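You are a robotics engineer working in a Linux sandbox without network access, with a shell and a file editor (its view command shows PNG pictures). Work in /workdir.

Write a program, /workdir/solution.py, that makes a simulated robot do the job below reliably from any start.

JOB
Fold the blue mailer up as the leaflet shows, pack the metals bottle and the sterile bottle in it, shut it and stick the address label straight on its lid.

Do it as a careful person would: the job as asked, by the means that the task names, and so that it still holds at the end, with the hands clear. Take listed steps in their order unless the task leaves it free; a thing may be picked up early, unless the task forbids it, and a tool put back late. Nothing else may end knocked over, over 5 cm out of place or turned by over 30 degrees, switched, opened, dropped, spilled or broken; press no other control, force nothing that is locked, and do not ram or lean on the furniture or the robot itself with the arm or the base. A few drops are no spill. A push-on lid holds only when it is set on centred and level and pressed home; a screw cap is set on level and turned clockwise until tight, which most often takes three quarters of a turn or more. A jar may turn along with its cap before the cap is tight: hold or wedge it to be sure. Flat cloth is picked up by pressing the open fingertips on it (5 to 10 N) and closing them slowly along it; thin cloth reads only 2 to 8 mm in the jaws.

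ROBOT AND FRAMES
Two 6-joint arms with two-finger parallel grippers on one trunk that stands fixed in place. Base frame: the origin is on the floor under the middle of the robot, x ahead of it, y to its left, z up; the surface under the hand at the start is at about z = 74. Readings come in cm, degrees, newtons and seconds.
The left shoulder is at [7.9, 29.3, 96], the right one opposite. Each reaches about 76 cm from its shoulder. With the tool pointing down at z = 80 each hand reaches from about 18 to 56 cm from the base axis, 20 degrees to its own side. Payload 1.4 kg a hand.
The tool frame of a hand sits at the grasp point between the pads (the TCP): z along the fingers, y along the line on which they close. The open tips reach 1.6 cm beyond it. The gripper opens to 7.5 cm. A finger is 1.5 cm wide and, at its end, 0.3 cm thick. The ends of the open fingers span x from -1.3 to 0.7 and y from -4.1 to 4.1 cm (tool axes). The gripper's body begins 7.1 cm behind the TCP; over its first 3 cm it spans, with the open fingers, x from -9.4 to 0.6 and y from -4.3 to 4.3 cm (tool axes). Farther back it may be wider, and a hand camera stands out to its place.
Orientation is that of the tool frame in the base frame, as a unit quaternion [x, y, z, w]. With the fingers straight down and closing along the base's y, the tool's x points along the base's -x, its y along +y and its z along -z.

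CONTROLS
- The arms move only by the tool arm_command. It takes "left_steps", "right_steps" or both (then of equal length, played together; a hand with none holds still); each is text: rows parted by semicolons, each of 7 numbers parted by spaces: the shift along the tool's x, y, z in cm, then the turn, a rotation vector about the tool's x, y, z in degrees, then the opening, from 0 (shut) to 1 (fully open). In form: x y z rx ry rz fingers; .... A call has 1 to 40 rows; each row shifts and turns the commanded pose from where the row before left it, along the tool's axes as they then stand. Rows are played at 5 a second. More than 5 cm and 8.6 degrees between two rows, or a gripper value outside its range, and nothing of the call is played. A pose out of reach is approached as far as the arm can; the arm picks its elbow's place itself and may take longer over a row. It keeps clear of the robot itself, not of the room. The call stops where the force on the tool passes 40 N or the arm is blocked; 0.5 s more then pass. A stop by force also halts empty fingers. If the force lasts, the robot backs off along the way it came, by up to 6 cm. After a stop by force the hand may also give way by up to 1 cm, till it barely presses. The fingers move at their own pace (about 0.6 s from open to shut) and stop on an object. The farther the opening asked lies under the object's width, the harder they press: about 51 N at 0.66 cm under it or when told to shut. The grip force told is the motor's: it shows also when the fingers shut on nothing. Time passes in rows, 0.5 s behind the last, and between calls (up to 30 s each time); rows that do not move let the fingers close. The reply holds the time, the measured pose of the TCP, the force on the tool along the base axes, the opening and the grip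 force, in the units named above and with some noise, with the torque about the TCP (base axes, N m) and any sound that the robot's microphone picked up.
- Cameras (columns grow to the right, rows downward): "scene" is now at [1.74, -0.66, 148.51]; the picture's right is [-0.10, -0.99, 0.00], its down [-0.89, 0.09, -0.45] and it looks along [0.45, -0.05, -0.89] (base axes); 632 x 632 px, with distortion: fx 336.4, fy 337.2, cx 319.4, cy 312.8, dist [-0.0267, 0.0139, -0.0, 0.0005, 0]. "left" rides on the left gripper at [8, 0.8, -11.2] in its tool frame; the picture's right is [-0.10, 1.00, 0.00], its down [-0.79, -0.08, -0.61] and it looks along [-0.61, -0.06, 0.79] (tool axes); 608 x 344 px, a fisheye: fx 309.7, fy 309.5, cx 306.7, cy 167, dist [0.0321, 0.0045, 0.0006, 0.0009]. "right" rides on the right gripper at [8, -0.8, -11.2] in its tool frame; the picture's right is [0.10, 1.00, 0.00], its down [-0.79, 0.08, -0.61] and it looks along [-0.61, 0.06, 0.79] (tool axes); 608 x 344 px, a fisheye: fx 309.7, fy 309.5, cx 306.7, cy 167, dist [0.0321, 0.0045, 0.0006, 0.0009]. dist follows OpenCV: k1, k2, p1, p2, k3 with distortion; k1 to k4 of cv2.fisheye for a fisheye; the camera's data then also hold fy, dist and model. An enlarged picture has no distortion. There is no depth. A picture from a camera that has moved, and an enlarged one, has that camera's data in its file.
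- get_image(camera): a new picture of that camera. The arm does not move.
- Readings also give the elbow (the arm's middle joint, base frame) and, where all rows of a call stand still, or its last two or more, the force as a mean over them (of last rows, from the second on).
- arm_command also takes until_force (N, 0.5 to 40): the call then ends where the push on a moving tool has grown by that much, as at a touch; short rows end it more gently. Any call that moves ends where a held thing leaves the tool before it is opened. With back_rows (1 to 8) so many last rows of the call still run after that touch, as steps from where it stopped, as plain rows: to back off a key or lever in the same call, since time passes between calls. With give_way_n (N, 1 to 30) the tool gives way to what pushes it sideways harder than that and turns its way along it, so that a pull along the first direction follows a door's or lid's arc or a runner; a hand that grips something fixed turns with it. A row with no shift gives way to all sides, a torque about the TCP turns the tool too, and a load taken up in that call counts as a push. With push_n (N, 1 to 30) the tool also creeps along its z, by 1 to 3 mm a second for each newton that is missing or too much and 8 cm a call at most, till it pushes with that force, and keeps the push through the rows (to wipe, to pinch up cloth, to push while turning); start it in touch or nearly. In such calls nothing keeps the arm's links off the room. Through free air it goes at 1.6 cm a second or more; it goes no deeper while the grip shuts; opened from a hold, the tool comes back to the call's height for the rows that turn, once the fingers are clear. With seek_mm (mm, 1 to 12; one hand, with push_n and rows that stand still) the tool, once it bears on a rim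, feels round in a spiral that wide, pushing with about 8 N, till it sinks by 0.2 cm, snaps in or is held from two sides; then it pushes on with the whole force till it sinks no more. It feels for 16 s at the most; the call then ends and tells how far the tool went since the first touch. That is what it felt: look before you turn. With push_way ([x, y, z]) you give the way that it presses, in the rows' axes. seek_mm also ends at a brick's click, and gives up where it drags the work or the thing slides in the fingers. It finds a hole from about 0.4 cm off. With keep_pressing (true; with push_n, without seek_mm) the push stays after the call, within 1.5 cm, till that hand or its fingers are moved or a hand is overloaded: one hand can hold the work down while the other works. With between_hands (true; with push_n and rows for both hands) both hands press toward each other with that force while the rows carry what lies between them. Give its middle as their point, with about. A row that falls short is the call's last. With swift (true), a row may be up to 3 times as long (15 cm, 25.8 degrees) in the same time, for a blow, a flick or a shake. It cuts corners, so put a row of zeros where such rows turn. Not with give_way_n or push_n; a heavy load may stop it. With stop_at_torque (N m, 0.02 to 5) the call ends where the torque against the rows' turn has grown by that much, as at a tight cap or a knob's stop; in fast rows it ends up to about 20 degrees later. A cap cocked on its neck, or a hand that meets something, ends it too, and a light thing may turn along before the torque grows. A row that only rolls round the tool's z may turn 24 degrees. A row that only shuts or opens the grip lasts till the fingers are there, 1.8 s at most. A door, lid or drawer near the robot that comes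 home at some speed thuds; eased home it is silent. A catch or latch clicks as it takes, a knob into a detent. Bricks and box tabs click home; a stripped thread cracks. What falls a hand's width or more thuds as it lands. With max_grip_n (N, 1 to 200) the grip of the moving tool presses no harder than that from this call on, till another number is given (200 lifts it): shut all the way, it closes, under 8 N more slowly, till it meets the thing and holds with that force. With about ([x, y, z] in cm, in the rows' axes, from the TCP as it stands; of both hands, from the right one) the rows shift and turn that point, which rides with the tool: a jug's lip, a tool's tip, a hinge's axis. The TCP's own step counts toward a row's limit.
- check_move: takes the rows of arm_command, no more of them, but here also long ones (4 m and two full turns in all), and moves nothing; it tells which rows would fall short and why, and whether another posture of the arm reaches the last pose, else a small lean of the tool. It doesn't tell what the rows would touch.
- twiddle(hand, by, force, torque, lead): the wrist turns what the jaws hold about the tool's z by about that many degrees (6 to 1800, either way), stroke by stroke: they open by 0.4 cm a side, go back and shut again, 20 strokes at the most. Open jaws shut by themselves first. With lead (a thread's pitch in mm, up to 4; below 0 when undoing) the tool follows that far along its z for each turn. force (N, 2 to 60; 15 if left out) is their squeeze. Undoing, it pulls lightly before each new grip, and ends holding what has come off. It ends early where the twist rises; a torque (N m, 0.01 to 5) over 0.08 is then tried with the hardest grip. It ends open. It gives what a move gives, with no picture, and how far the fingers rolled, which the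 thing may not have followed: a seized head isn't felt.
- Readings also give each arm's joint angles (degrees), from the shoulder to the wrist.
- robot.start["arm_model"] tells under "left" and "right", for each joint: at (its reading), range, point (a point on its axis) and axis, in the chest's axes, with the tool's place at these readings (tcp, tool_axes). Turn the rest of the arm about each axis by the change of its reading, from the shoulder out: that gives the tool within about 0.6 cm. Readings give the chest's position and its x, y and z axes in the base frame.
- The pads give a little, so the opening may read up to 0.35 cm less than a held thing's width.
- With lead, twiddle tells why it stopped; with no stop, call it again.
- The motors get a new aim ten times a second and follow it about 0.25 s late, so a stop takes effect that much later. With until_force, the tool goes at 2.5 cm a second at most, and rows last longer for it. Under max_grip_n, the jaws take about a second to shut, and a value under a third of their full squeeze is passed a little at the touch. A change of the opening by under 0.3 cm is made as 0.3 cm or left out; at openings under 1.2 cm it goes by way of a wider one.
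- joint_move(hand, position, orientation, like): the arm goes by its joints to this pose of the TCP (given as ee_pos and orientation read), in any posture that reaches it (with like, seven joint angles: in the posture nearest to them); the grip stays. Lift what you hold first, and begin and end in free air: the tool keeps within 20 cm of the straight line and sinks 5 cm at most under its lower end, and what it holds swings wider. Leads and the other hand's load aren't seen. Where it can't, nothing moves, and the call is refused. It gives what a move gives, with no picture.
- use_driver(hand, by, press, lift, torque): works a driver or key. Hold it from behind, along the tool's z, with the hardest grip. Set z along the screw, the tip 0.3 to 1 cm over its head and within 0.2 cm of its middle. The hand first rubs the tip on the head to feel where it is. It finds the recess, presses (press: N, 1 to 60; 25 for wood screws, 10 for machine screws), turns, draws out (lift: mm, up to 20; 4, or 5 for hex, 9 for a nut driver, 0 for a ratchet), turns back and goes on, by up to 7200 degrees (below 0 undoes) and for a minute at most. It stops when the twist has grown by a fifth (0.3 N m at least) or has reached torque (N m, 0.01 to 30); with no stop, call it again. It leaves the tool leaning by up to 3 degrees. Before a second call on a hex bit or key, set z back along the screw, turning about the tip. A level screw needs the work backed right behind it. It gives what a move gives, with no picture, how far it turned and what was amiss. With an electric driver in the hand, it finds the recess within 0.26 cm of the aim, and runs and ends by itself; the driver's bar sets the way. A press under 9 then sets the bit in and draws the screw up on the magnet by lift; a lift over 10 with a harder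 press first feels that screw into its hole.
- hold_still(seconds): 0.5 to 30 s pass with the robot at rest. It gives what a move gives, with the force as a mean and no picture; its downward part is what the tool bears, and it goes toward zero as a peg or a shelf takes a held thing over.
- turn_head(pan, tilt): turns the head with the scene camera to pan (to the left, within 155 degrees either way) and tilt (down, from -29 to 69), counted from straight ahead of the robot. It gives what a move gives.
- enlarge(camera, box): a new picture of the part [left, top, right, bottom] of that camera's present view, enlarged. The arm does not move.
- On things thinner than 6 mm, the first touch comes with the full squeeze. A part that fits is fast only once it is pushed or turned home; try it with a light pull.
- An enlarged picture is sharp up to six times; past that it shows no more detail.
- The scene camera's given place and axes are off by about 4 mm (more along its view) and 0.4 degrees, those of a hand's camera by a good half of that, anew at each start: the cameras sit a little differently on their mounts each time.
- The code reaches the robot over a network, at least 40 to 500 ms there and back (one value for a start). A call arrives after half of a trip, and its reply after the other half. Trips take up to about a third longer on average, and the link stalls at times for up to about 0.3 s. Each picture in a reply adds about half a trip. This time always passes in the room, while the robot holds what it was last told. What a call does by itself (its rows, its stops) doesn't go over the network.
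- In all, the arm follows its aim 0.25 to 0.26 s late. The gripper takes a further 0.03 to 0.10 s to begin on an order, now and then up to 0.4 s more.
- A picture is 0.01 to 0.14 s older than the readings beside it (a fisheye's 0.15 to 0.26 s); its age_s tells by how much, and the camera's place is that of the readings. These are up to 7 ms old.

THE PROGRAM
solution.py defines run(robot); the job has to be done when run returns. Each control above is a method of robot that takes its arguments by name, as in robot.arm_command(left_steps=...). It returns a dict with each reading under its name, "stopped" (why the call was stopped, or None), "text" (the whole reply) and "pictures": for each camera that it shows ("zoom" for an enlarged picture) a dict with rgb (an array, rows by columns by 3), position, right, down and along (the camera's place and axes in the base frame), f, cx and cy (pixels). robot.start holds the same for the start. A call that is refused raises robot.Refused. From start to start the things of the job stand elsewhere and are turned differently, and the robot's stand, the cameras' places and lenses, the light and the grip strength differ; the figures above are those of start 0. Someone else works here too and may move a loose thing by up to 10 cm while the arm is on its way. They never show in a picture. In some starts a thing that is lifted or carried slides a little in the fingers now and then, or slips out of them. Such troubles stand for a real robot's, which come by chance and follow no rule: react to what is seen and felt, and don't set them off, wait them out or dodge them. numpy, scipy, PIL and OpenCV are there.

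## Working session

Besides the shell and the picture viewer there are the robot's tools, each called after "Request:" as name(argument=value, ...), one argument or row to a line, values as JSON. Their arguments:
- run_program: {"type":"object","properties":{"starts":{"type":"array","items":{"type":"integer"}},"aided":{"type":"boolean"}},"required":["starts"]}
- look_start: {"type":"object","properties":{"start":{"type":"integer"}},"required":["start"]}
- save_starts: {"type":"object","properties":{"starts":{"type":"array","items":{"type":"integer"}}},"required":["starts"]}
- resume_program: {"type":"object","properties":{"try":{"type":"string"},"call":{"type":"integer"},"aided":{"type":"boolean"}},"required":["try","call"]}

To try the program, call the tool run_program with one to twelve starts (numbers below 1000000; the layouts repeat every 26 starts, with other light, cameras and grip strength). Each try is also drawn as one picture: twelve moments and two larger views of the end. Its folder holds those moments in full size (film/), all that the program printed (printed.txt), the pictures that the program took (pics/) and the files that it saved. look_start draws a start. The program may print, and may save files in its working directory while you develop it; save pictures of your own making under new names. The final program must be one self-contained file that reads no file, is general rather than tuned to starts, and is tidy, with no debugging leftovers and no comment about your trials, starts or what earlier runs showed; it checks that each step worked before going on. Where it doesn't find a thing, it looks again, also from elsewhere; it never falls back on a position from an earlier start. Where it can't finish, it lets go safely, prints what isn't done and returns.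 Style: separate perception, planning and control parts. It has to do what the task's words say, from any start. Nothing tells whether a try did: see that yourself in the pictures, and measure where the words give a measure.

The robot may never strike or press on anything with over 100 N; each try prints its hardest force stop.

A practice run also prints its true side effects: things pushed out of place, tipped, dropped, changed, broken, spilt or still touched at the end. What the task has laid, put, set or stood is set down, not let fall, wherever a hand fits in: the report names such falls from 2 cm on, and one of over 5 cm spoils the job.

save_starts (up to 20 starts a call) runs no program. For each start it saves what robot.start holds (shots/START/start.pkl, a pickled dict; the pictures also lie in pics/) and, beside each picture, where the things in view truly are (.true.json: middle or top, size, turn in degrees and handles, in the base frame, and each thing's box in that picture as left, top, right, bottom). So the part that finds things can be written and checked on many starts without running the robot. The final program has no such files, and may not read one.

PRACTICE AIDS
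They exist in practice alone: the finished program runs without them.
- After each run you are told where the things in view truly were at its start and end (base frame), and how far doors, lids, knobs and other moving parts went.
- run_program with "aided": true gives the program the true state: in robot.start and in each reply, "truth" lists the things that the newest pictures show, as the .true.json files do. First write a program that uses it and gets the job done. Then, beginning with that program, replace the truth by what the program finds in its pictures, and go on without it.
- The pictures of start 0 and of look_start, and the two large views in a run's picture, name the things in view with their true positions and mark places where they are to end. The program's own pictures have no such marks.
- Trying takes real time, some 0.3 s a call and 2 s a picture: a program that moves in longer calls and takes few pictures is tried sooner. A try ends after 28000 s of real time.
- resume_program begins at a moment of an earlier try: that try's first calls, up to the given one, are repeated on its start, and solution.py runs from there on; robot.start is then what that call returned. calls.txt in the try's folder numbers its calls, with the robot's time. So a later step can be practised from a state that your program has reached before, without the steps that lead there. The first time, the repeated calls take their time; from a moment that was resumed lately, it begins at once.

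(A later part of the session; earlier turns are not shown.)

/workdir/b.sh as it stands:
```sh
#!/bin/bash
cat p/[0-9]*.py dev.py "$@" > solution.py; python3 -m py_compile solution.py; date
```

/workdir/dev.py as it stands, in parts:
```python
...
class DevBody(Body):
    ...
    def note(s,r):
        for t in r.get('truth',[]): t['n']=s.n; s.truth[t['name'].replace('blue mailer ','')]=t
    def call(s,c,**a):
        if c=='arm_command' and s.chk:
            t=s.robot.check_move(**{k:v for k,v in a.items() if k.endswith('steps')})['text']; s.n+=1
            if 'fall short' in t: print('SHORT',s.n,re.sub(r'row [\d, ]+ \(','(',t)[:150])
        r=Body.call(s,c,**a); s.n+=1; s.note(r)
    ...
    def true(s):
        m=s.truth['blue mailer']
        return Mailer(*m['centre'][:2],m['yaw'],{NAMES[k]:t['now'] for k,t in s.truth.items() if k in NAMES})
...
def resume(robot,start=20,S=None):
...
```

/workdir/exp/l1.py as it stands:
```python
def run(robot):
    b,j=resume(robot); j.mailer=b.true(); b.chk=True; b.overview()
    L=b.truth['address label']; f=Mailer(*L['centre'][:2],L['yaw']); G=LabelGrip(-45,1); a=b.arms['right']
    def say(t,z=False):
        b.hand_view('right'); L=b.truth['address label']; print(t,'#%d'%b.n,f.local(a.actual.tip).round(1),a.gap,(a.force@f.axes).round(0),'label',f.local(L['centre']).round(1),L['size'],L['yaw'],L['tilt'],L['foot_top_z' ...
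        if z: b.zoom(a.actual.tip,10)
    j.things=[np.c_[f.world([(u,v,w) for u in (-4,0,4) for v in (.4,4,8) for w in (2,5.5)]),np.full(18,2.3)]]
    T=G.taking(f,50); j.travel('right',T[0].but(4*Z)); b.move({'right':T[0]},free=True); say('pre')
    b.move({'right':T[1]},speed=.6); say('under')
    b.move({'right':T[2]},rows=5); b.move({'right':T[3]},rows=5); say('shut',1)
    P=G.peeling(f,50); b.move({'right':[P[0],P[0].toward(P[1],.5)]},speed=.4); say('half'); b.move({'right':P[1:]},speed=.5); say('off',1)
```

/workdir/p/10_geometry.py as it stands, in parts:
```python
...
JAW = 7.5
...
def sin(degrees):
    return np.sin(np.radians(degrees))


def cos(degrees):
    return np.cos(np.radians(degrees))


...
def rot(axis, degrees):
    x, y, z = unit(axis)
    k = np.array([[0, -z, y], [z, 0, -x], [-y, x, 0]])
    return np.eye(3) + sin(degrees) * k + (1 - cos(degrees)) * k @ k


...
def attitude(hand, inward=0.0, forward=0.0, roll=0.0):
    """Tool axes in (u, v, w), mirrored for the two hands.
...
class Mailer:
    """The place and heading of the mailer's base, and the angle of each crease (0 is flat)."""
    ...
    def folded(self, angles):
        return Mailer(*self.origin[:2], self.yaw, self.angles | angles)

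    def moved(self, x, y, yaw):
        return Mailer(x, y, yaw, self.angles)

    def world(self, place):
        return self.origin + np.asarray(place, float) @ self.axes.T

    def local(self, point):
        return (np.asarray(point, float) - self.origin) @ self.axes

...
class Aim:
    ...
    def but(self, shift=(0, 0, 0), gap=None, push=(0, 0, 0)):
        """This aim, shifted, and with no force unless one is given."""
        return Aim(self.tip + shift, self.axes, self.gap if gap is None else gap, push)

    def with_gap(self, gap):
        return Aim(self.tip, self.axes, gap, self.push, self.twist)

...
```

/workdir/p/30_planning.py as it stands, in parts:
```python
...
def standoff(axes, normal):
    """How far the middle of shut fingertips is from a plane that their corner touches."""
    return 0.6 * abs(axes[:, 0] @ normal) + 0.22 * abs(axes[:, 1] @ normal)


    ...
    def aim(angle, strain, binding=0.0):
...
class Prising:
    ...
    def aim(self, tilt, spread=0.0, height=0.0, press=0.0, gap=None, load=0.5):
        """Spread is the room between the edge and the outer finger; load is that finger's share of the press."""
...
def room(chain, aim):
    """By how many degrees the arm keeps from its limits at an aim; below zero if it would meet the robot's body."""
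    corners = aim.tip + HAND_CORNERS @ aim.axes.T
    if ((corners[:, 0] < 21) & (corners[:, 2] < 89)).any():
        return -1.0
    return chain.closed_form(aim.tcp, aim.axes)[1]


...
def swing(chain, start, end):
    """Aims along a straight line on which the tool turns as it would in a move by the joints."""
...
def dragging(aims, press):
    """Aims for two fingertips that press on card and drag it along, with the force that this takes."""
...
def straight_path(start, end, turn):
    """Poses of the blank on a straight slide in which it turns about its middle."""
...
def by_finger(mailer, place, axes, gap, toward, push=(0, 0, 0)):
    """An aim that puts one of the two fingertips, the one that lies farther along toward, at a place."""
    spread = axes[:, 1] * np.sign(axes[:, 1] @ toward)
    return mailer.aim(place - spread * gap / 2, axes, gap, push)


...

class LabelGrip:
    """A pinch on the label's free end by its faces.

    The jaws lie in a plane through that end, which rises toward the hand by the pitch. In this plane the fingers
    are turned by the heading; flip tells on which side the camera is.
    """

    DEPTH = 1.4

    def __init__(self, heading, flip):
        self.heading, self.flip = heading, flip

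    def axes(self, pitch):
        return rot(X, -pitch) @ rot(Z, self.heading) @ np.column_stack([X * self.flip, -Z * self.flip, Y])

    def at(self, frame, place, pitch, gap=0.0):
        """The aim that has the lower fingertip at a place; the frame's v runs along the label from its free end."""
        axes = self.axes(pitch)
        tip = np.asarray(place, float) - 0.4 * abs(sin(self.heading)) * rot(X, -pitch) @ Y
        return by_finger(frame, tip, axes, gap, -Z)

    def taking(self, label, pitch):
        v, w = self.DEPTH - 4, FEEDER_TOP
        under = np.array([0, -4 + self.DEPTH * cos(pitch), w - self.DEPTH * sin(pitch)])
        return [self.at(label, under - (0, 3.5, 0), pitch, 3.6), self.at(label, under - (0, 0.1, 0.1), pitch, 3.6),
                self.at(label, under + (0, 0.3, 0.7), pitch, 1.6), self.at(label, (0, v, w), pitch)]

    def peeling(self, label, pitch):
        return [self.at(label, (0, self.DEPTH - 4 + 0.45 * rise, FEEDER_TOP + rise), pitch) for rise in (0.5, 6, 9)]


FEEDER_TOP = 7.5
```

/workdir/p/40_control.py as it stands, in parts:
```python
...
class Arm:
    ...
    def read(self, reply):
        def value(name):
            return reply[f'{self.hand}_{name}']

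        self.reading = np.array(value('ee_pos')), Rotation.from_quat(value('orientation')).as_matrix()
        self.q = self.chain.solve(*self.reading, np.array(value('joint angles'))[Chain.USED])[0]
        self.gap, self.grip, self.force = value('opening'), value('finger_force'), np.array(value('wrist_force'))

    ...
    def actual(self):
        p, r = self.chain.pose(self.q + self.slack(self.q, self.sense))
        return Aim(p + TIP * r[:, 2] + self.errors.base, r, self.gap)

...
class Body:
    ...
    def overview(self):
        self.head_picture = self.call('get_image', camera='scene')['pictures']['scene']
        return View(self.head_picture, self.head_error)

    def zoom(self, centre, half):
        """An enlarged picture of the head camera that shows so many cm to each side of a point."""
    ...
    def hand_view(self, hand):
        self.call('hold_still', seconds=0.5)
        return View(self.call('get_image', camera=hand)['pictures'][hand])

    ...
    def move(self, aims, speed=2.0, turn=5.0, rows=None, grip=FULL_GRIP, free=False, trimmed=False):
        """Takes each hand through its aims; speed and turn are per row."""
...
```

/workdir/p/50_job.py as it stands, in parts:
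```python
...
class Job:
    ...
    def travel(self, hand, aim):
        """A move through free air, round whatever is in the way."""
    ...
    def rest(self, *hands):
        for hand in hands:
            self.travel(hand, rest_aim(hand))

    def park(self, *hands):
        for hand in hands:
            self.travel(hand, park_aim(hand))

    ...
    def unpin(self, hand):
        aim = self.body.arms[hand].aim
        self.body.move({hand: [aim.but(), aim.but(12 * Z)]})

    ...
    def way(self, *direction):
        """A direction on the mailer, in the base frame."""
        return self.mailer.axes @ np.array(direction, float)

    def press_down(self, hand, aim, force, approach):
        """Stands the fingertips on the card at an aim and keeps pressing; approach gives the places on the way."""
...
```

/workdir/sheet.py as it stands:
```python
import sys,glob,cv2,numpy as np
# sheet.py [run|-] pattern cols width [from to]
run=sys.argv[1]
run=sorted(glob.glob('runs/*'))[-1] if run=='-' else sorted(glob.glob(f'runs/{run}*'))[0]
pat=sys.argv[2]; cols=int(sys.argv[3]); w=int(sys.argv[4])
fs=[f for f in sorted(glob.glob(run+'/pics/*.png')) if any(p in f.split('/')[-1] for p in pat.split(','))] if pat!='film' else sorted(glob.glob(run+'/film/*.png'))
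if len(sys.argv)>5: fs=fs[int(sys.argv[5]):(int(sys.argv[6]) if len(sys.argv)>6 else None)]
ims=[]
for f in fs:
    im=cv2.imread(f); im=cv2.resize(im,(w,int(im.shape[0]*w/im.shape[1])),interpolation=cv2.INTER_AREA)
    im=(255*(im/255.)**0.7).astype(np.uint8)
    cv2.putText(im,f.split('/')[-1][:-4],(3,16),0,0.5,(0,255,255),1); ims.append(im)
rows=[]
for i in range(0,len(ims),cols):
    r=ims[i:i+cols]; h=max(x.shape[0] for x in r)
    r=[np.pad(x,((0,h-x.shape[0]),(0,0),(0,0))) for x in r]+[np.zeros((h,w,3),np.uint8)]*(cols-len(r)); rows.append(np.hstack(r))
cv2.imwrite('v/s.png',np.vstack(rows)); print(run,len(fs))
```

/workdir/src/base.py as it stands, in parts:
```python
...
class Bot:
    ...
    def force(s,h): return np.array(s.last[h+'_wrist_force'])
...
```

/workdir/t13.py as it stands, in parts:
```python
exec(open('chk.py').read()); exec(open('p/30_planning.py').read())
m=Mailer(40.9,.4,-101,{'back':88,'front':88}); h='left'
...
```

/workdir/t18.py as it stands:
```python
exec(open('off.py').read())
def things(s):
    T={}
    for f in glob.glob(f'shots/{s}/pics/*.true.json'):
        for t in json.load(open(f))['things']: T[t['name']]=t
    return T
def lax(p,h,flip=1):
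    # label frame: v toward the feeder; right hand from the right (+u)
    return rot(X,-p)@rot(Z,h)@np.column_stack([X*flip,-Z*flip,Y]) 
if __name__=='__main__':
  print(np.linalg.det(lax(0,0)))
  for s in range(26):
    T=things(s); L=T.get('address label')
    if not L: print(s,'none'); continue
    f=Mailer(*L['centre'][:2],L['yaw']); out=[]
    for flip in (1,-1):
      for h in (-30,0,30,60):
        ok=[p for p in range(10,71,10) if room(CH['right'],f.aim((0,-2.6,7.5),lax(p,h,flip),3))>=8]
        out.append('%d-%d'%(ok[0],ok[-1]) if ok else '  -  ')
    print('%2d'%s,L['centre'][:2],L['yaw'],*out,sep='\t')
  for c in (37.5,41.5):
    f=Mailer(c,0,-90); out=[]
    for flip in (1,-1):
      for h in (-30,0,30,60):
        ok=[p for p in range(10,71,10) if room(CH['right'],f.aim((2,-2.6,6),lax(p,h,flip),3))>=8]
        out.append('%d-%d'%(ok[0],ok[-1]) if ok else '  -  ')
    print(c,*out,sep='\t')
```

Request:
resume_program(
  try="074_start20",
  call=562,
  aided=true,
)

```text
start 20: the program crashed; ended at 1040 s after 4 calls; force stops 0; side effects: none; picture: runs/076_start20/film.png
truly, at the start (base frame, cm): blue mailer middle [37.1, 5.7, 74.1], turned -92.0 degrees; metals bottle middle [34.9, 36.2, 75.7], turned 122.0 degrees; blue mailer inside top [37.5, 5.6, 74.2], turned -92.0 degrees; sterile bottle middle [55.1, 32.0, 75.7], turned -4.0 degrees; address label middle [40.3, -43.4, 81.5], turned -75.0 degrees; blue mailer left inner wall middle [37.8, 23.2, 74.1], turned to 0.0 degrees (shut 90.0, open 0.0); blue mailer left wall top middle [37.7, 20.5, 74.1], turned to 0.0 degrees (shut 90.0, open 0.0); blue mailer right front ear middle [29.1, -5.7, 74.1], turned to -0.0 degrees (shut 90.0, open 0.0); blue mailer left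 front ear middle [29.9, 17.6, 74.1], turned to -0.0 degrees (shut 90.0, open 0.0); blue mailer left outer wall middle [37.6, 17.8, 74.1], turned to 0.0 degrees (shut 90.0, open 0.0); blue mailer right outer wall middle [36.7, -6.4, 74.1], turned to 0.0 degrees (shut 90.0, open 0.0); blue mailer right wall top middle [36.6, -9.2, 74.1], turned to 0.0 degrees (shut 90.0, open 0.0); blue mailer right inner wall middle [36.5, -11.8, 74.1], turned to 0.0 degrees (shut 90.0, open 0.0); blue mailer left back ear middle [45.2, 17.0, 74.1], turned to 0.0 degrees (shut 90.0, open 0.0); blue mailer front wall middle [29.4, 5.9, 74.1], turned to 0.0 degrees (shut 90.0, open 0.0); blue mailer right back ear middle [44.3, -6.2, 74.1], turned to 0.0 degrees (shut 90.0, open 0.0)
truly, at the end (base frame, cm): metals bottle middle [34.9, 36.2, 75.7], turned 122.0 degrees; sterile bottle middle [55.1, 32.0, 75.7], turned -4.0 degrees; address label middle [40.3, -43.4, 81.5], turned -75.0 degrees; blue mailer left wall top middle [40.1, 10.4, 79.1], turned to 96.9 degrees (shut 90.0, open 0.0); blue mailer left outer wall middle [40.1, 10.6, 76.6], turned to 89.5 degrees (shut 90.0, open 0.0); blue mailer right wall top middle [40.4, -8.4, 79.1], turned to 95.6 degrees (shut 90.0, open 0.0); blue mailer left lid wing middle [40.0, 9.8, 77.1], turned to 87.5 degrees (shut 90.0, open 0.0); blue mailer left inner wall middle [40.1, 10.1, 76.6], turned to 83.4 degrees (shut 90.0, open 0.0); label feeder middle [44.4, -42.3, 77.7], turned -75.0 degrees; blue mailer right outer wall middle [40.4, -8.6, 76.6], turned to 89.5 degrees (shut 90.0, open 0.0); blue mailer right inner wall middle [40.4, -8.1, 76.6], turned to 83.5 degrees (shut 90.0, open 0.0); blue mailer lid middle [40.2, 1.0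, 78.9], turned to 90.8 degrees (shut 90.0, open 0.0); blue mailer front wall middle [34.9, 0.9, 76.6], turned to 89.0 degrees (shut 90.0, open 0.0)
truly, parts that move: blue mailer left inner wall turns from 90 (shut) to 0 (open) degrees: 0 at the start, 0 to 83.4 on the way, 83.4 at the end; blue mailer left wall top turns from 90 (shut) to 0 (open) degrees: 0 at the start, 0 to 96.9 on the way, 96.9 at the end; blue mailer right front ear turns from 90 (shut) to 0 (open) degrees: -0 at the start, -0 to -0 on the way, -0 at the end; blue mailer left front ear turns from 90 (shut) to 0 (open) degrees: -0 at the start, -0 to -0 on the way, -0 at the end; blue mailer left outer wall turns from 90 (shut) to 0 (open) degrees: 0 at the start, 0 to 89.5 on the way, 89.5 at the end; blue mailer right outer wall turns from 90 (shut) to 0 (open) degrees: 0 at the start, 0 to 89.5 on the way, 89.5 at the end; blue mailer right wall top turns from 90 (shut) to 0 (open) degrees: 0 at the start, 0 to 95.6 on the way, 95.6 at the end; blue mailer right inner wall turns from 90 (shut) to 0 (open) degrees: 0 at the start, 0 to 83.5 on the way, 83.5 at the end
Traceback (most recent call last):
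  File "solution.py", line 1682, in run
    b,j=resume(robot); j.mailer=b.true(); b.chk=True; b.overview()
        ~~~~~~^^^^^^^
  File "solution.py", line 1655, in resume
    if not S: j.mailer=b.true()
                       ~~~~~~^^
  File "solution.py", line 1614, in true
    m=s.truth['blue mailer']
      ~~~~~~~^^^^^^^^^^^^^^^
KeyError: 'blue mailer'
```

```bash
cd /workdir && python3 sheet.py - right 3 520 2>&1; cp v/s.png v/a.png; python3 sheet.py - zoom 3 520; python3 -c "
import cv2,numpy as np
cv2.imwrite('v/s.png',np.vstack([cv2.imread('v/a.png'),cv2.imread('v/s.png')]))"
```

```text
Traceback (most recent call last):
  File "/workdir/sheet.py", line 17, in <module>
    cv2.imwrite('v/s.png',np.vstack(rows)); print(run,len(fs))
                          ~~~~~~~~~^^^^^^
ValueError: need at least one array to concatenateTraceback (most recent call last):
  File "/workdir/sheet.py", line 17, in <module>
    cv2.imwrite('v/s.png',np.vstack(rows)); print(run,len(fs))
                          ~~~~~~~~~^^^^^^
    return _nx.concatenate(arrs, 0, dtype=dtype, casting=casting)
           ~~~~~~~~~~~~~~~^^^^^^^^^^^^^^^^^^^^^^^^^^^^^^^^^^^^^^^
ValueError: need at least one array to concatenate
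```

View /workdir/v/s.png

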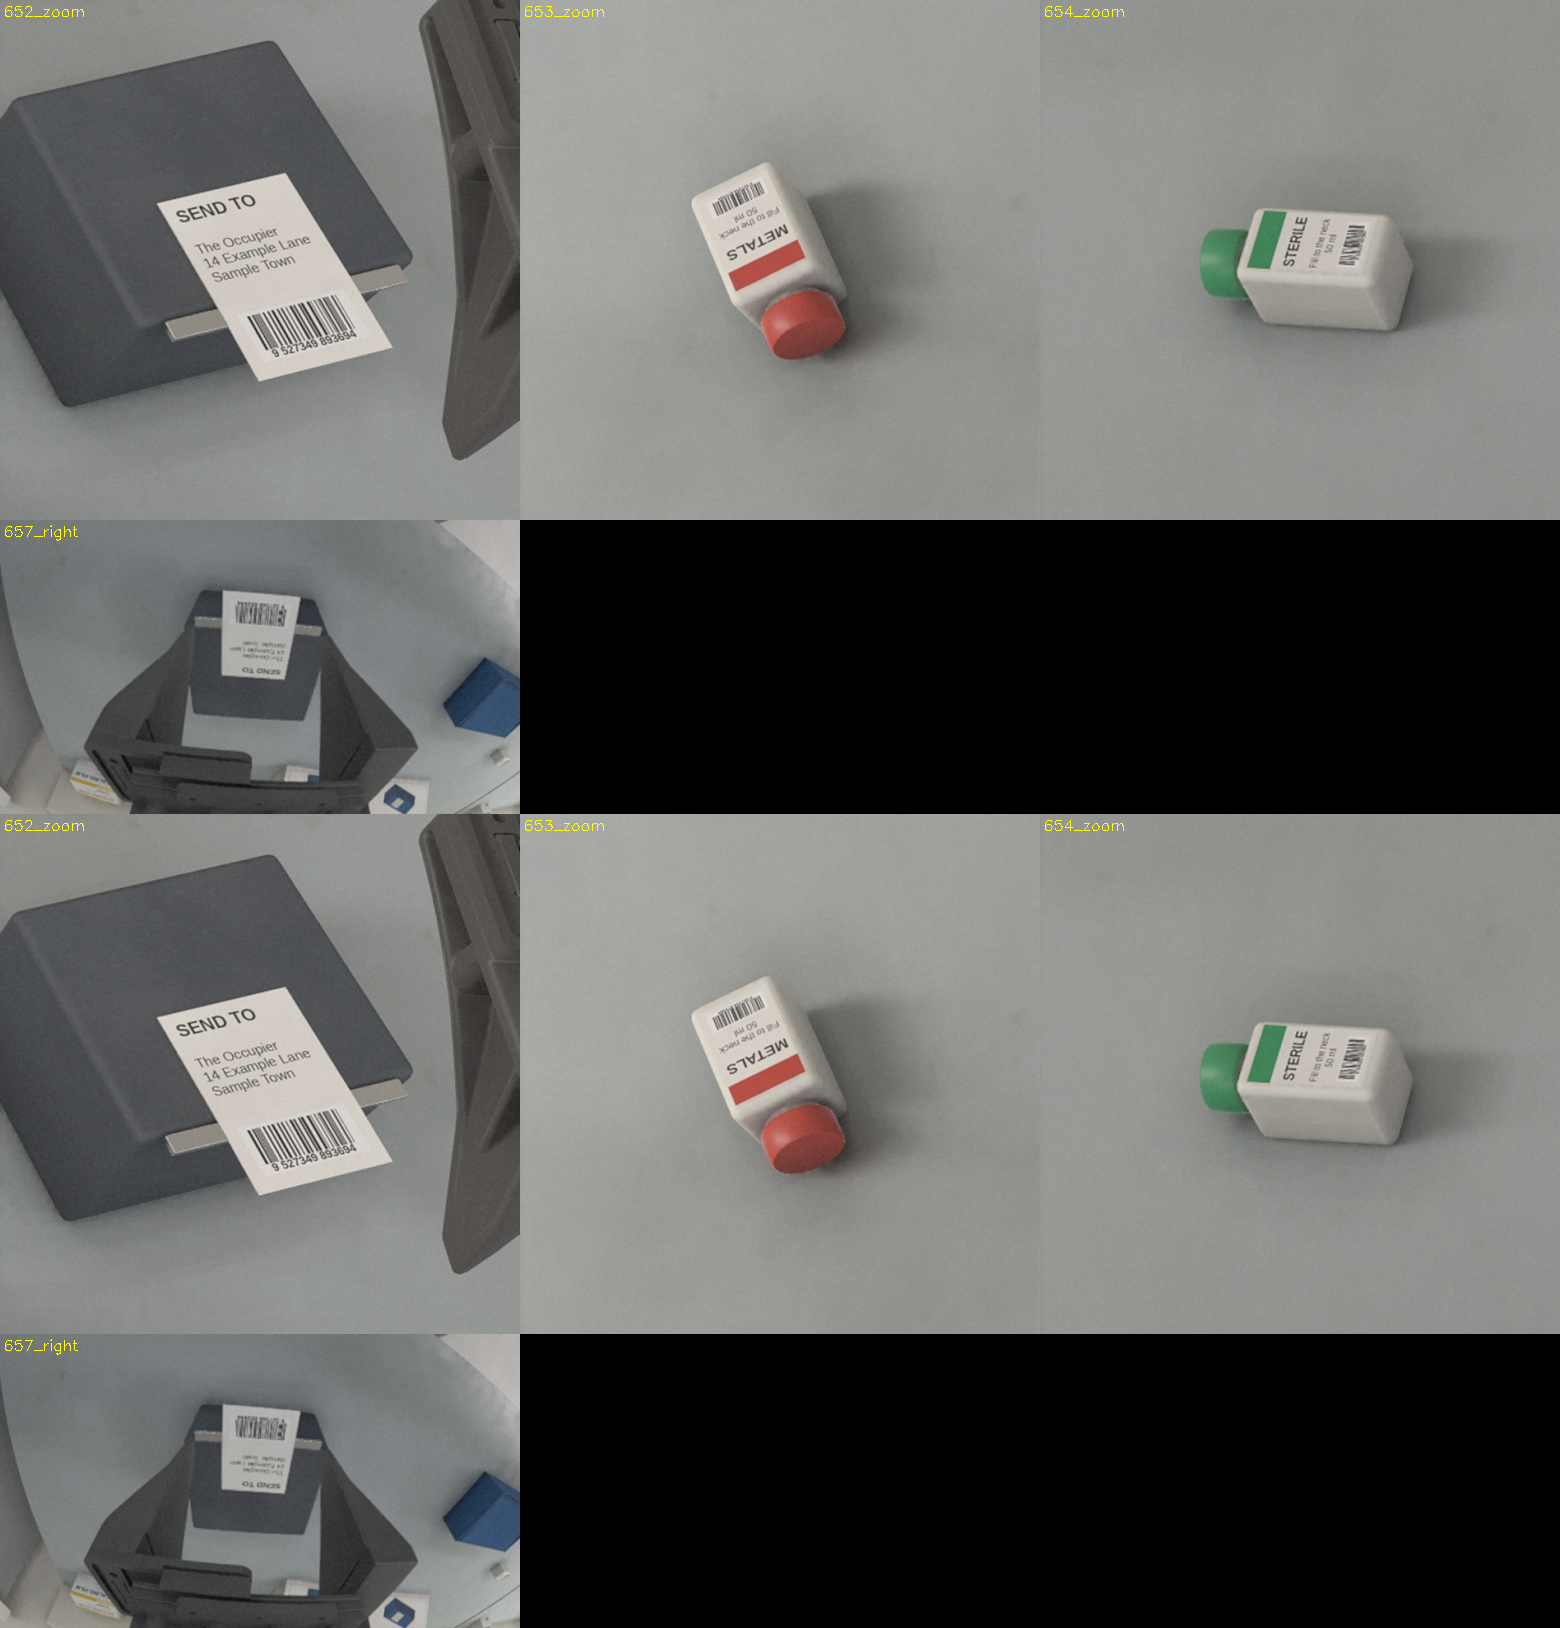

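```bash
cd /workdir && python3 - <<'E'
s=open('dev.py').read()
s=s.replace("""s.truth[t['name'].replace('blue mailer ','')]=t
""","""s.truth[t['name'].replace('blue mailer ','')]=t
        T=s.truth
        if T.get('blue mailer',{}).get('n')!=s.n and all(T.get(k,{}).get('n')==s.n and T[k]['now']>80 for k in ('left wall top','right wall top')):
            l,r=(np.array(T[k]['centre']) for k in ('left wall top','right wall top')); T['blue mailer']=dict(centre=((l+r)/2).round(1).tolist(),yaw=round(np.degrees(np.arctan2(*(r-l)[1::-1]))),tilt=0,n=s.n)
""")
open('dev.py','w').write(s)
E
./b.sh exp/l1.py
```

```text
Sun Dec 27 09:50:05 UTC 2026
```

Request:
resume_program(
  try="074_start20",
  call=562,
  aided=true,
)

```text
start 20: the program ran to its end; ended at 1074 s after 31 calls; force stops 0; side effects: sk label is still touched; picture: runs/077_start20/film.png
truly, at the start (base frame, cm): blue mailer middle [37.1, 5.7, 74.1], turned -92.0 degrees; metals bottle middle [34.9, 36.2, 75.7], turned 122.0 degrees; blue mailer inside top [37.5, 5.6, 74.2], turned -92.0 degrees; sterile bottle middle [55.1, 32.0, 75.7], turned -4.0 degrees; address label middle [40.3, -43.4, 81.5], turned -75.0 degrees; blue mailer left inner wall middle [37.8, 23.2, 74.1], turned to 0.0 degrees (shut 90.0, open 0.0); blue mailer left wall top middle [37.7, 20.5, 74.1], turned to 0.0 degrees (shut 90.0, open 0.0); blue mailer right front ear middle [29.1, -5.7, 74.1], turned to -0.0 degrees (shut 90.0, open 0.0); blue mailer left front ear middle [29.9, 17.6, 74.1], turned to -0.0 degrees (shut 90.0, open 0.0); blue mailer left outer wall middle [37.6, 17.8, 74.1], turned to 0.0 degrees (shut 90.0, open 0.0); blue mailer right outer wall middle [36.7, -6.4, 74.1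], turned to 0.0 degrees (shut 90.0, open 0.0); blue mailer right wall top middle [36.6, -9.2, 74.1], turned to 0.0 degrees (shut 90.0, open 0.0); blue mailer right inner wall middle [36.5, -11.8, 74.1], turned to 0.0 degrees (shut 90.0, open 0.0); blue mailer left back ear middle [45.2, 17.0, 74.1], turned to 0.0 degrees (shut 90.0, open 0.0); blue mailer front wall middle [29.4, 5.9, 74.1], turned to 0.0 degrees (shut 90.0, open 0.0); blue mailer right back ear middle [44.3, -6.2, 74.1], turned to 0.0 degrees (shut 90.0, open 0.0)
truly, at the end (base frame, cm): metals bottle middle [34.9, 36.2, 75.7], turned 122.0 degrees; sterile bottle middle [55.1, 32.0, 75.7], turned -4.0 degrees; address label middle [43.2, -42.4, 88.5], turned -74.0 degrees; label feeder middle [44.4, -42.3, 77.7], turned -75.0 degrees; blue mailer left wall top middle [40.1, 10.4, 79.1], turned to 96.9 degrees (shut 90.0, open 0.0); blue mailer left outer wall middle [40.1, 10.6, 76.6], turned to 89.5 degrees (shut 90.0, open 0.0); blue mailer left lid wing middle [40.0, 9.8, 77.1], turned to 87.5 degrees (shut 90.0, open 0.0); blue mailer left inner wall middle [40.1, 10.1, 76.6], turned to 83.4 degrees (shut 90.0, open 0.0); blue mailer lid middle [40.2, 1.0, 78.9], turned to 90.8 degrees (shut 90.0, open 0.0); blue mailer front wall middle [34.9, 0.9, 76.6], turned to 89.0 degrees (shut 90.0, open 0.0); blue mailer right wall top middle [40.4, -8.4, 79.1], turned to 95.6 degrees (shut 90.0, open 0.0); blue mailer right inner wall middle [40.4, -8.1, 76.6], turned to 83.5 degrees (shut 90.0, open 0.0)
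truly, parts that move: blue mailer left inner wall turns from 90 (shut) to 0 (open) degrees: 0 at the start, 0 to 83.4 on the way, 83.4 at the end; blue mailer left wall top turns from 90 (shut) to 0 (open) degrees: 0 at the start, 0 to 96.9 on the way, 96.9 at the end; blue mailer right front ear turns from 90 (shut) to 0 (open) degrees: -0 at the start, -0 to -0 on the way, -0 at the end; blue mailer left front ear turns from 90 (shut) to 0 (open) degrees: -0 at the start, -0 to -0 on the way, -0 at the end; blue mailer left outer wall turns from 90 (shut) to 0 (open) degrees: 0 at the start, 0 to 89.5 on the way, 89.5 at the end; blue mailer right outer wall turns from 90 (shut) to 0 (open) degrees: 0 at the start, 0 to 89.5 on the way, 89.5 at the end; blue mailer right wall top turns from 90 (shut) to 0 (open) degrees: 0 at the start, 0 to 95.6 on the way, 95.6 at the end; blue mailer right inner wall turns from 90 (shut) to 0 (open) degrees: 0 at the start, 0 to 83.5 on the way, 83.5 at the end
pre #11 [ 0.1 -5.4  7.8] 3.55 [-0.  0.  3.] label [0.  0.  7.5] [5.6, 8.0, 0.0] -75.0 0 [81.5, 81.6] [44.4, -42.3, 77.7]
under #15 [-0.1 -2.1  7.5] 3.55 [ 2. -1.  1.] label [0.  0.  7.5] [5.6, 8.0, 0.0] -75.0 0 [81.5, 81.6] [44.4, -42.3, 77.7]
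shut #21 [ 0.4 -2.2  8.8] 0.03 [-3.  1.  4.] label [0.2 0.3 8.5] [5.6, 8.0, 0.0] -74.0 0 [81.5, 83.5] [44.4, -42.3, 77.7]
half #26 [ 0.2 -1.5 11. ] 0.03 [ 2. -2. -4.] label [0.  0.9 9.7] [5.6, 8.0, 0.0] -75.0 32 [81.5, 85.9] [44.4, -42.3, 77.7]
off #30 [-0.1  1.2 16.6] 0.03 [ 1.  0. -3.] label [-0.2  3.1 14.4] [5.6, 8.0, 0.0] -74.0 53 [85.2, 91.7] [44.4, -42.3, 77.7]
```

```bash
cd /workdir && python3 sheet.py - right,zoom 4 400 2>&1
```

```text
runs/077_start20 7
```

View /workdir/v/s.png

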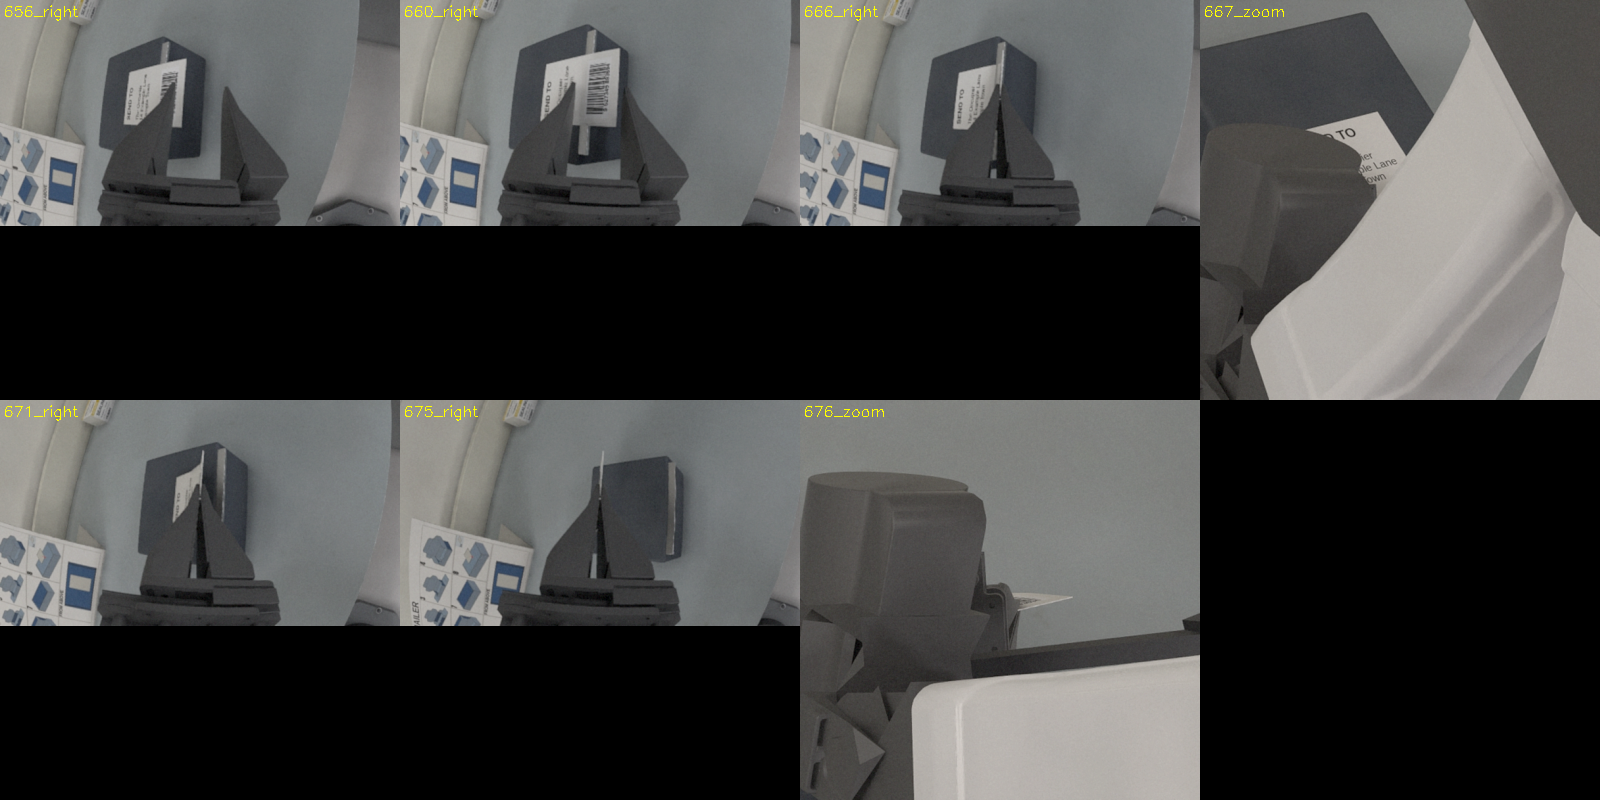

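```bash
cd /workdir && python3 - <<'E'
s=open('p/30_planning.py').read()
a=s.index("    def taking(self, label")
s=s[:a]+'''    def taking(self, label, pitch):
        under = np.array([0, -4 + self.DEPTH * cos(pitch), FEEDER_TOP - self.DEPTH * sin(pitch)])
        held = np.array([0, -1.65, FEEDER_TOP]) - rot(X, -pitch) @ Y * (2.35 - self.DEPTH)
        return [self.at(label, under - (0, 3.5, 0), pitch, 3.6), self.at(label, under - (0, 0.1, 0.1), pitch, 3.6),
                self.at(label, (under + held) / 2 + (0, 0, 0.1), pitch, 1.7), self.at(label, held, pitch)]

    def peeling(self, label, pitch):
        return [self.at(label, (0, self.DEPTH - 4 + 0.45 * rise, FEEDER_TOP + rise), pitch) for rise in (1, 6, 9)]

    def laying(self, mailer, pitch):
        """Aims that set the label's far edge on the lid and then lower the held end."""
        edge, free = np.array([LABEL_PLACE, 4, LID_TOP]), 8 - self.DEPTH
        touch = edge - free * rot(X, -pitch) @ Y
        down = [edge - free * rot(X, -slope) @ Y + (0, 0.005 * (pitch - slope), 0) for slope in np.linspace(pitch, 5, 5)[1:]]
        return [self.at(mailer, place, pitch) for place in [touch + 4 * Z, touch + 0.6 * Z, touch, *down]]


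FEEDER_TOP = 7.5
LID_TOP = 5.1
LABEL_PLACE = 2.0


def lid_pin(mailer, hand):
    """Two fingertips standing on the shut lid."""
    axes = attitude(hand, 0, 15)
    return mailer.aim((0, 0, LID_TOP + standoff(axes, Z)), axes, JAW)
'''
open('p/30_planning.py','w').write(s)
E
cat > exp/l2.py <<'E'
def run(robot):
    b,j=resume(robot); j.mailer=b.true().folded({'lid':90,'tuck':90,'back':90,'front':90}); b.chk=True; b.overview()
    a=b.arms['right']; a.aim=a.aim.with_gap(0); G=LabelGrip(-45,1); m=j.mailer
    goal=m.moved(39,-4,-62); j.press_down('left',lid_pin(m,'left'),10,[(0,0,6)])
    b.move({'left':dragging([lid_pin(p,'left') for p in straight_path(m,goal,goal.yaw-m.yaw)],10)},speed=.8,turn=3); j.unpin('left'); j.park('left'); b.overview(); b.say('turned','lid')
    j.mailer=f=m.moved(*b.true().origin[:2],b.true().yaw)
    def say(t,z=False):
        b.hand_view('right'); L=b.truth['address label']; print(t,'#%d'%b.n,f.local(a.actual.tip).round(1),a.gap,(a.force@f.axes).round(0),'label',f.local(L['centre']).round(1),L['yaw'],L['tilt'],L['foot_top_z'],b.truth['blue mailer']['centre'],b.truth['blue mailer']['yaw'])
        if z: b.zoom(a.actual.tip,10)
    p=min(p for p in range(20,70,5) if room(a.chain,G.laying(f,p)[-1])>10); print('pitch',p)
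    Y_=G.laying(f,p); j.things=[np.c_[f.world([(0,0,5)]),[[4]]]]
    b.move({'right':swing(a.chain,a.aim,Y_[0].but(4*Z))+Y_[:1]},free=True); say('hover',1)
    b.move({'right':Y_[1]},speed=.6); say('near')
    b.move({'right':Y_[2:]},speed=.4); say('down',1)
    low=G.at(f,(2,-2.6,5.6),p,2.5); b.move({'right':low},rows=6); say('open')
    b.move({'right':low.but(j.way(0,-4,0))},speed=.3); say('back'); b.move({'right':low.but(j.way(0,-7,6))}); j.rest('right'); say('away'); b.zoom(f.world((0,0,5)),12)
E
./b.sh exp/l2.py; tail -3 runs/077*/calls.txt
```

```text
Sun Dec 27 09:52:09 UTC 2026
591 1072.1 s hold_still
592 1072.6 s get_image
593 1073.2 s enlarge
```

Request:
resume_program(
  try="077_start20",
  call=592,
  aided=true,
)

```text
start 20: the program crashed; ended at 1103 s after 22 calls; force stops 0; side effects: sk label is still touched; picture: runs/078_start20/film.png
truly, at the start (base frame, cm): blue mailer middle [37.1, 5.7, 74.1], turned -92.0 degrees; metals bottle middle [34.9, 36.2, 75.7], turned 122.0 degrees; blue mailer inside top [37.5, 5.6, 74.2], turned -92.0 degrees; sterile bottle middle [55.1, 32.0, 75.7], turned -4.0 degrees; address label middle [40.3, -43.4, 81.5], turned -75.0 degrees; blue mailer left inner wall middle [37.8, 23.2, 74.1], turned to 0.0 degrees (shut 90.0, open 0.0); blue mailer left wall top middle [37.7, 20.5, 74.1], turned to 0.0 degrees (shut 90.0, open 0.0); blue mailer right front ear middle [29.1, -5.7, 74.1], turned to -0.0 degrees (shut 90.0, open 0.0); blue mailer left front ear middle [29.9, 17.6, 74.1], turned to -0.0 degrees (shut 90.0, open 0.0); blue mailer left outer wall middle [37.6, 17.8, 74.1], turned to 0.0 degrees (shut 90.0, open 0.0); blue mailer right outer wall middle [36.7, -6.4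, 74.1], turned to 0.0 degrees (shut 90.0, open 0.0); blue mailer right wall top middle [36.6, -9.2, 74.1], turned to 0.0 degrees (shut 90.0, open 0.0); blue mailer right inner wall middle [36.5, -11.8, 74.1], turned to 0.0 degrees (shut 90.0, open 0.0); blue mailer left back ear middle [45.2, 17.0, 74.1], turned to 0.0 degrees (shut 90.0, open 0.0); blue mailer front wall middle [29.4, 5.9, 74.1], turned to 0.0 degrees (shut 90.0, open 0.0); blue mailer right back ear middle [44.3, -6.2, 74.1], turned to 0.0 degrees (shut 90.0, open 0.0)
truly, at the end (base frame, cm): metals bottle middle [34.9, 36.2, 75.7], turned 122.0 degrees; sterile bottle middle [55.1, 32.0, 75.7], turned -4.0 degrees; address label middle [43.2, -42.3, 88.5], turned -74.0 degrees; label feeder middle [44.4, -42.3, 77.7], turned -75.0 degrees; blue mailer right wall top middle [40.9, -13.2, 79.1], turned to 95.6 degrees (shut 90.0, open 0.0); blue mailer right inner wall middle [40.9, -12.9, 76.6], turned to 83.5 degrees (shut 90.0, open 0.0); blue mailer lid middle [40.3, -3.8, 78.9], turned to 91.0 degrees (shut 90.0, open 0.0); blue mailer front wall middle [35.0, -4.1, 76.6], turned to 89.2 degrees (shut 90.0, open 0.0); blue mailer left wall top middle [39.8, 5.6, 79.1], turned to 96.9 degrees (shut 90.0, open 0.0); blue mailer left outer wall middle [39.7, 5.8, 76.6], turned to 89.5 degrees (shut 90.0, open 0.0); blue mailer left lid wing middle [39.7, 5.0, 77.1], turned to 87.6 degrees (shut 90.0, open 0.0)
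truly, parts that move: blue mailer left inner wall turns from 90 (shut) to 0 (open) degrees: 0 at the start, 0 to 83.4 on the way, 83.4 at the end; blue mailer left wall top turns from 90 (shut) to 0 (open) degrees: 0 at the start, 0 to 96.9 on the way, 96.9 at the end; blue mailer right front ear turns from 90 (shut) to 0 (open) degrees: -0 at the start, -0 to -0 on the way, -0 at the end; blue mailer left front ear turns from 90 (shut) to 0 (open) degrees: -0 at the start, -0 to -0 on the way, -0 at the end; blue mailer left outer wall turns from 90 (shut) to 0 (open) degrees: 0 at the start, 0 to 89.5 on the way, 89.5 at the end; blue mailer right outer wall turns from 90 (shut) to 0 (open) degrees: 0 at the start, 0 to 0 on the way, 0 at the end; blue mailer right wall top turns from 90 (shut) to 0 (open) degrees: 0 at the start, 0 to 95.6 on the way, 95.6 at the end; blue mailer right inner wall turns from 90 (shut) to 0 (open) degrees: 0 at the start, 0 to 83.5 on the way, 83.5 at the end
turned #22 [40.3, -3.8, 79.1] -87 0 lid=91
Traceback (most recent call last):
  File "solution.py", line 1708, in run
    p=min(p for p in range(20,70,5) if room(a.chain,G.laying(f,p)[-1])>10); print('pitch',p)
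ValueError: min() iterable argument is empty
```

```bash
cd /workdir && cat > t19.py <<'E'
exec(open('t18.py').read().split("if __name__")[0])
C=CH['right']
for c in (37.5,41.5):
  for y in (0,-6):
    print(c,y,[(h,min([p for p in range(10,71,5) if room(C,Mailer(c,y,-90).aim((2,-2.6,5.6),lax(p,h,1),3))>=8],default=0)) for h in range(-50,31,10)])
for s in range(26):
    L=things(s)['address label']; f=Mailer(*L['centre'][:2],L['yaw']); out=[]
    for h in (-30,-20,-10,0):
        best=min(((abs(t)+abs(p-40)/5,t,p) for t in range(-40,41,5) for p in range(15,66,5) if all(room(C,f.aim(pl,rot(X,-p)@rot(Y,t)@lax(0,h,1),3))>=8 for pl in ((0,-2.3,8),(0,-5,7.5)))),default=(0,99,99))
        out.append(best[1:])
    if min(abs(o[0]) for o in out[1:])>0 or min(abs(o[1]-40) for o in out)>10: print(s,L['centre'][:2],L['yaw'],out)
E
python3 t19.py
```

```text
37.5 0 [(-50, 0), (-40, 0), (-30, 25), (-20, 20), (-10, 10), (0, 10), (10, 30), (20, 45), (30, 45)]
37.5 -6 [(-50, 0), (-40, 25), (-30, 25), (-20, 20), (-10, 10), (0, 15), (10, 30), (20, 45), (30, 45)]
41.5 0 [(-50, 0), (-40, 0), (-30, 15), (-20, 10), (-10, 10), (0, 10), (10, 15), (20, 20), (30, 25)]
41.5 -6 [(-50, 0), (-40, 20), (-30, 15), (-20, 10), (-10, 10), (0, 15), (10, 20), (20, 25), (30, 30)]
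3 [32.9, -32.7] -109.0 [(0, 60), (0, 60), (0, 65), (15, 65)]
4 [36.5, -35.7] -75.0 [(0, 65), (0, 65), (5, 65), (10, 55)]
6 [45.3, -30.7] -58.0 [(0, 45), (5, 40), (10, 40), (10, 20)]
20 [40.3, -43.4] -75.0 [(5, 55), (10, 45), (15, 40), (20, 20)]
21 [59.7, -35.7] -54.0 [(0, 25), (0, 20), (0, 15), (10, 15)]
```

```bash
cd /workdir && python3 - <<'E'
s=open('p/30_planning.py').read()
a=s.index("class LabelGrip")
s=s[:a]+'''class LabelGrip:
    """A pinch on the label's free end by its faces.

    The jaws lie in a plane through that end, which rises toward the hand by the pitch and is twisted about the
    label's length. In this plane the fingers are turned by the heading.
    """

    DEPTH = 1.4

    def __init__(self, heading, pitch, twist=0.0):
        self.pitch = pitch
        self.along = rot(X, -pitch) @ Y
        self.axes = rot(X, -pitch) @ rot(Y, twist) @ rot(Z, heading) @ np.column_stack([X, -Z, Y])

    def at(self, frame, place, gap=0.0):
        """The aim that has the lower fingertip at a place; the frame's v runs along the label from its free end."""
        return by_finger(frame, np.asarray(place, float) - 0.15 * self.along, self.axes, gap, -Z)

    def taking(self, label):
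        under = np.array([0, -4, FEEDER_TOP]) + self.DEPTH * self.along
        held = np.array([0, -1.65, FEEDER_TOP]) - (2.35 - self.DEPTH) * self.along
        return [self.at(label, under - (0, 3, 0.1), 3.6), self.at(label, under - (0, 0.1, 0.1), 3.6),
                self.at(label, (under + held) / 2 + (0, 0, 0.1), 1.7), self.at(label, held)]

    def peeling(self, label):
        return [self.at(label, (0, self.DEPTH - 4 + 0.45 * rise, FEEDER_TOP + rise)) for rise in (1, 6, 9)]

    def laying(self, mailer):
        """Aims that set the label's far edge on the lid and then lower the held end."""
        edge, free = np.array([LABEL_PLACE, 4, LID_TOP]), 8 - self.DEPTH
        touch = edge - free * self.along
        down = [edge - free * rot(X, -slope) @ Y + (0, 0.005 * (self.pitch - slope), 0) for slope in np.linspace(self.pitch, 5, 5)[1:]]
        return [self.at(mailer, place) for place in [touch + 4 * Z, touch + 0.6 * Z, touch, *down]]


FEEDER_TOP = 7.5
LID_TOP = 5.1
LABEL_PLACE = 2.0
'''
open('p/30_planning.py','w').write(s)
E
cat > exp/l2.py <<'E'
def run(robot):
    b,j=resume(robot); j.mailer=m=b.true().folded({'lid':90,'tuck':90,'back':90,'front':90}); b.chk=True; b.overview(); b.zoom(np.array([66,-4,78.]),11)
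    L=b.truth['address label']; f=Mailer(*L['centre'][:2],L['yaw']); G=LabelGrip(-20,45,10); a=b.arms['right']
    def say(t,z=False):
        b.hand_view('right'); L=b.truth['address label']; print(t,'#%d'%b.n,f.local(a.actual.tip).round(1),a.gap,(a.force@f.axes).round(0),'label',f.local(L['centre']).round(1),L['yaw'],L['tilt'],L['foot_top_z'],b.truth['blue mailer']['centre'],b.truth['blue mailer']['yaw'])
        if z: b.zoom(a.actual.tip,10)
    j.things=[np.c_[f.world([(u,v,w) for u in (-4,0,4) for v in (.4,4,8) for w in (2,5.5)]),np.full(18,2.3)]]
    T=G.taking(f); j.travel('right',T[0].but(4*Z)); b.move({'right':T[0]},free=True)
    b.move({'right':T[1]},speed=.6)
    b.move({'right':T[2]},rows=5); b.move({'right':T[3]},rows=5); say('shut')
    P=G.peeling(f); b.move({'right':P},speed=.5); say('off')
    f=m; G=LabelGrip(-20,22); Y_=G.laying(f)
    b.move({'right':swing(a.chain,a.aim,Y_[0].but(4*Z))+Y_[:1]},free=True); say('hover',1)
    b.move({'right':Y_[1]},speed=.6); say('near')
    b.move({'right':Y_[2:]},speed=.4); say('down',1)
    low=G.at(f,(2,-2.6,5.6),2.5); b.move({'right':low},rows=6); say('open')
    b.move({'right':low.but(j.way(0,-4,0))},speed=.3); say('back'); b.move({'right':low.but(j.way(0,-5,6))}); j.rest('right'); b.overview(); say('away'); b.zoom(f.world((0,0,5)),12)
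E
./b.sh exp/l2.py
```

```text
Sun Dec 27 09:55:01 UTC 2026
```

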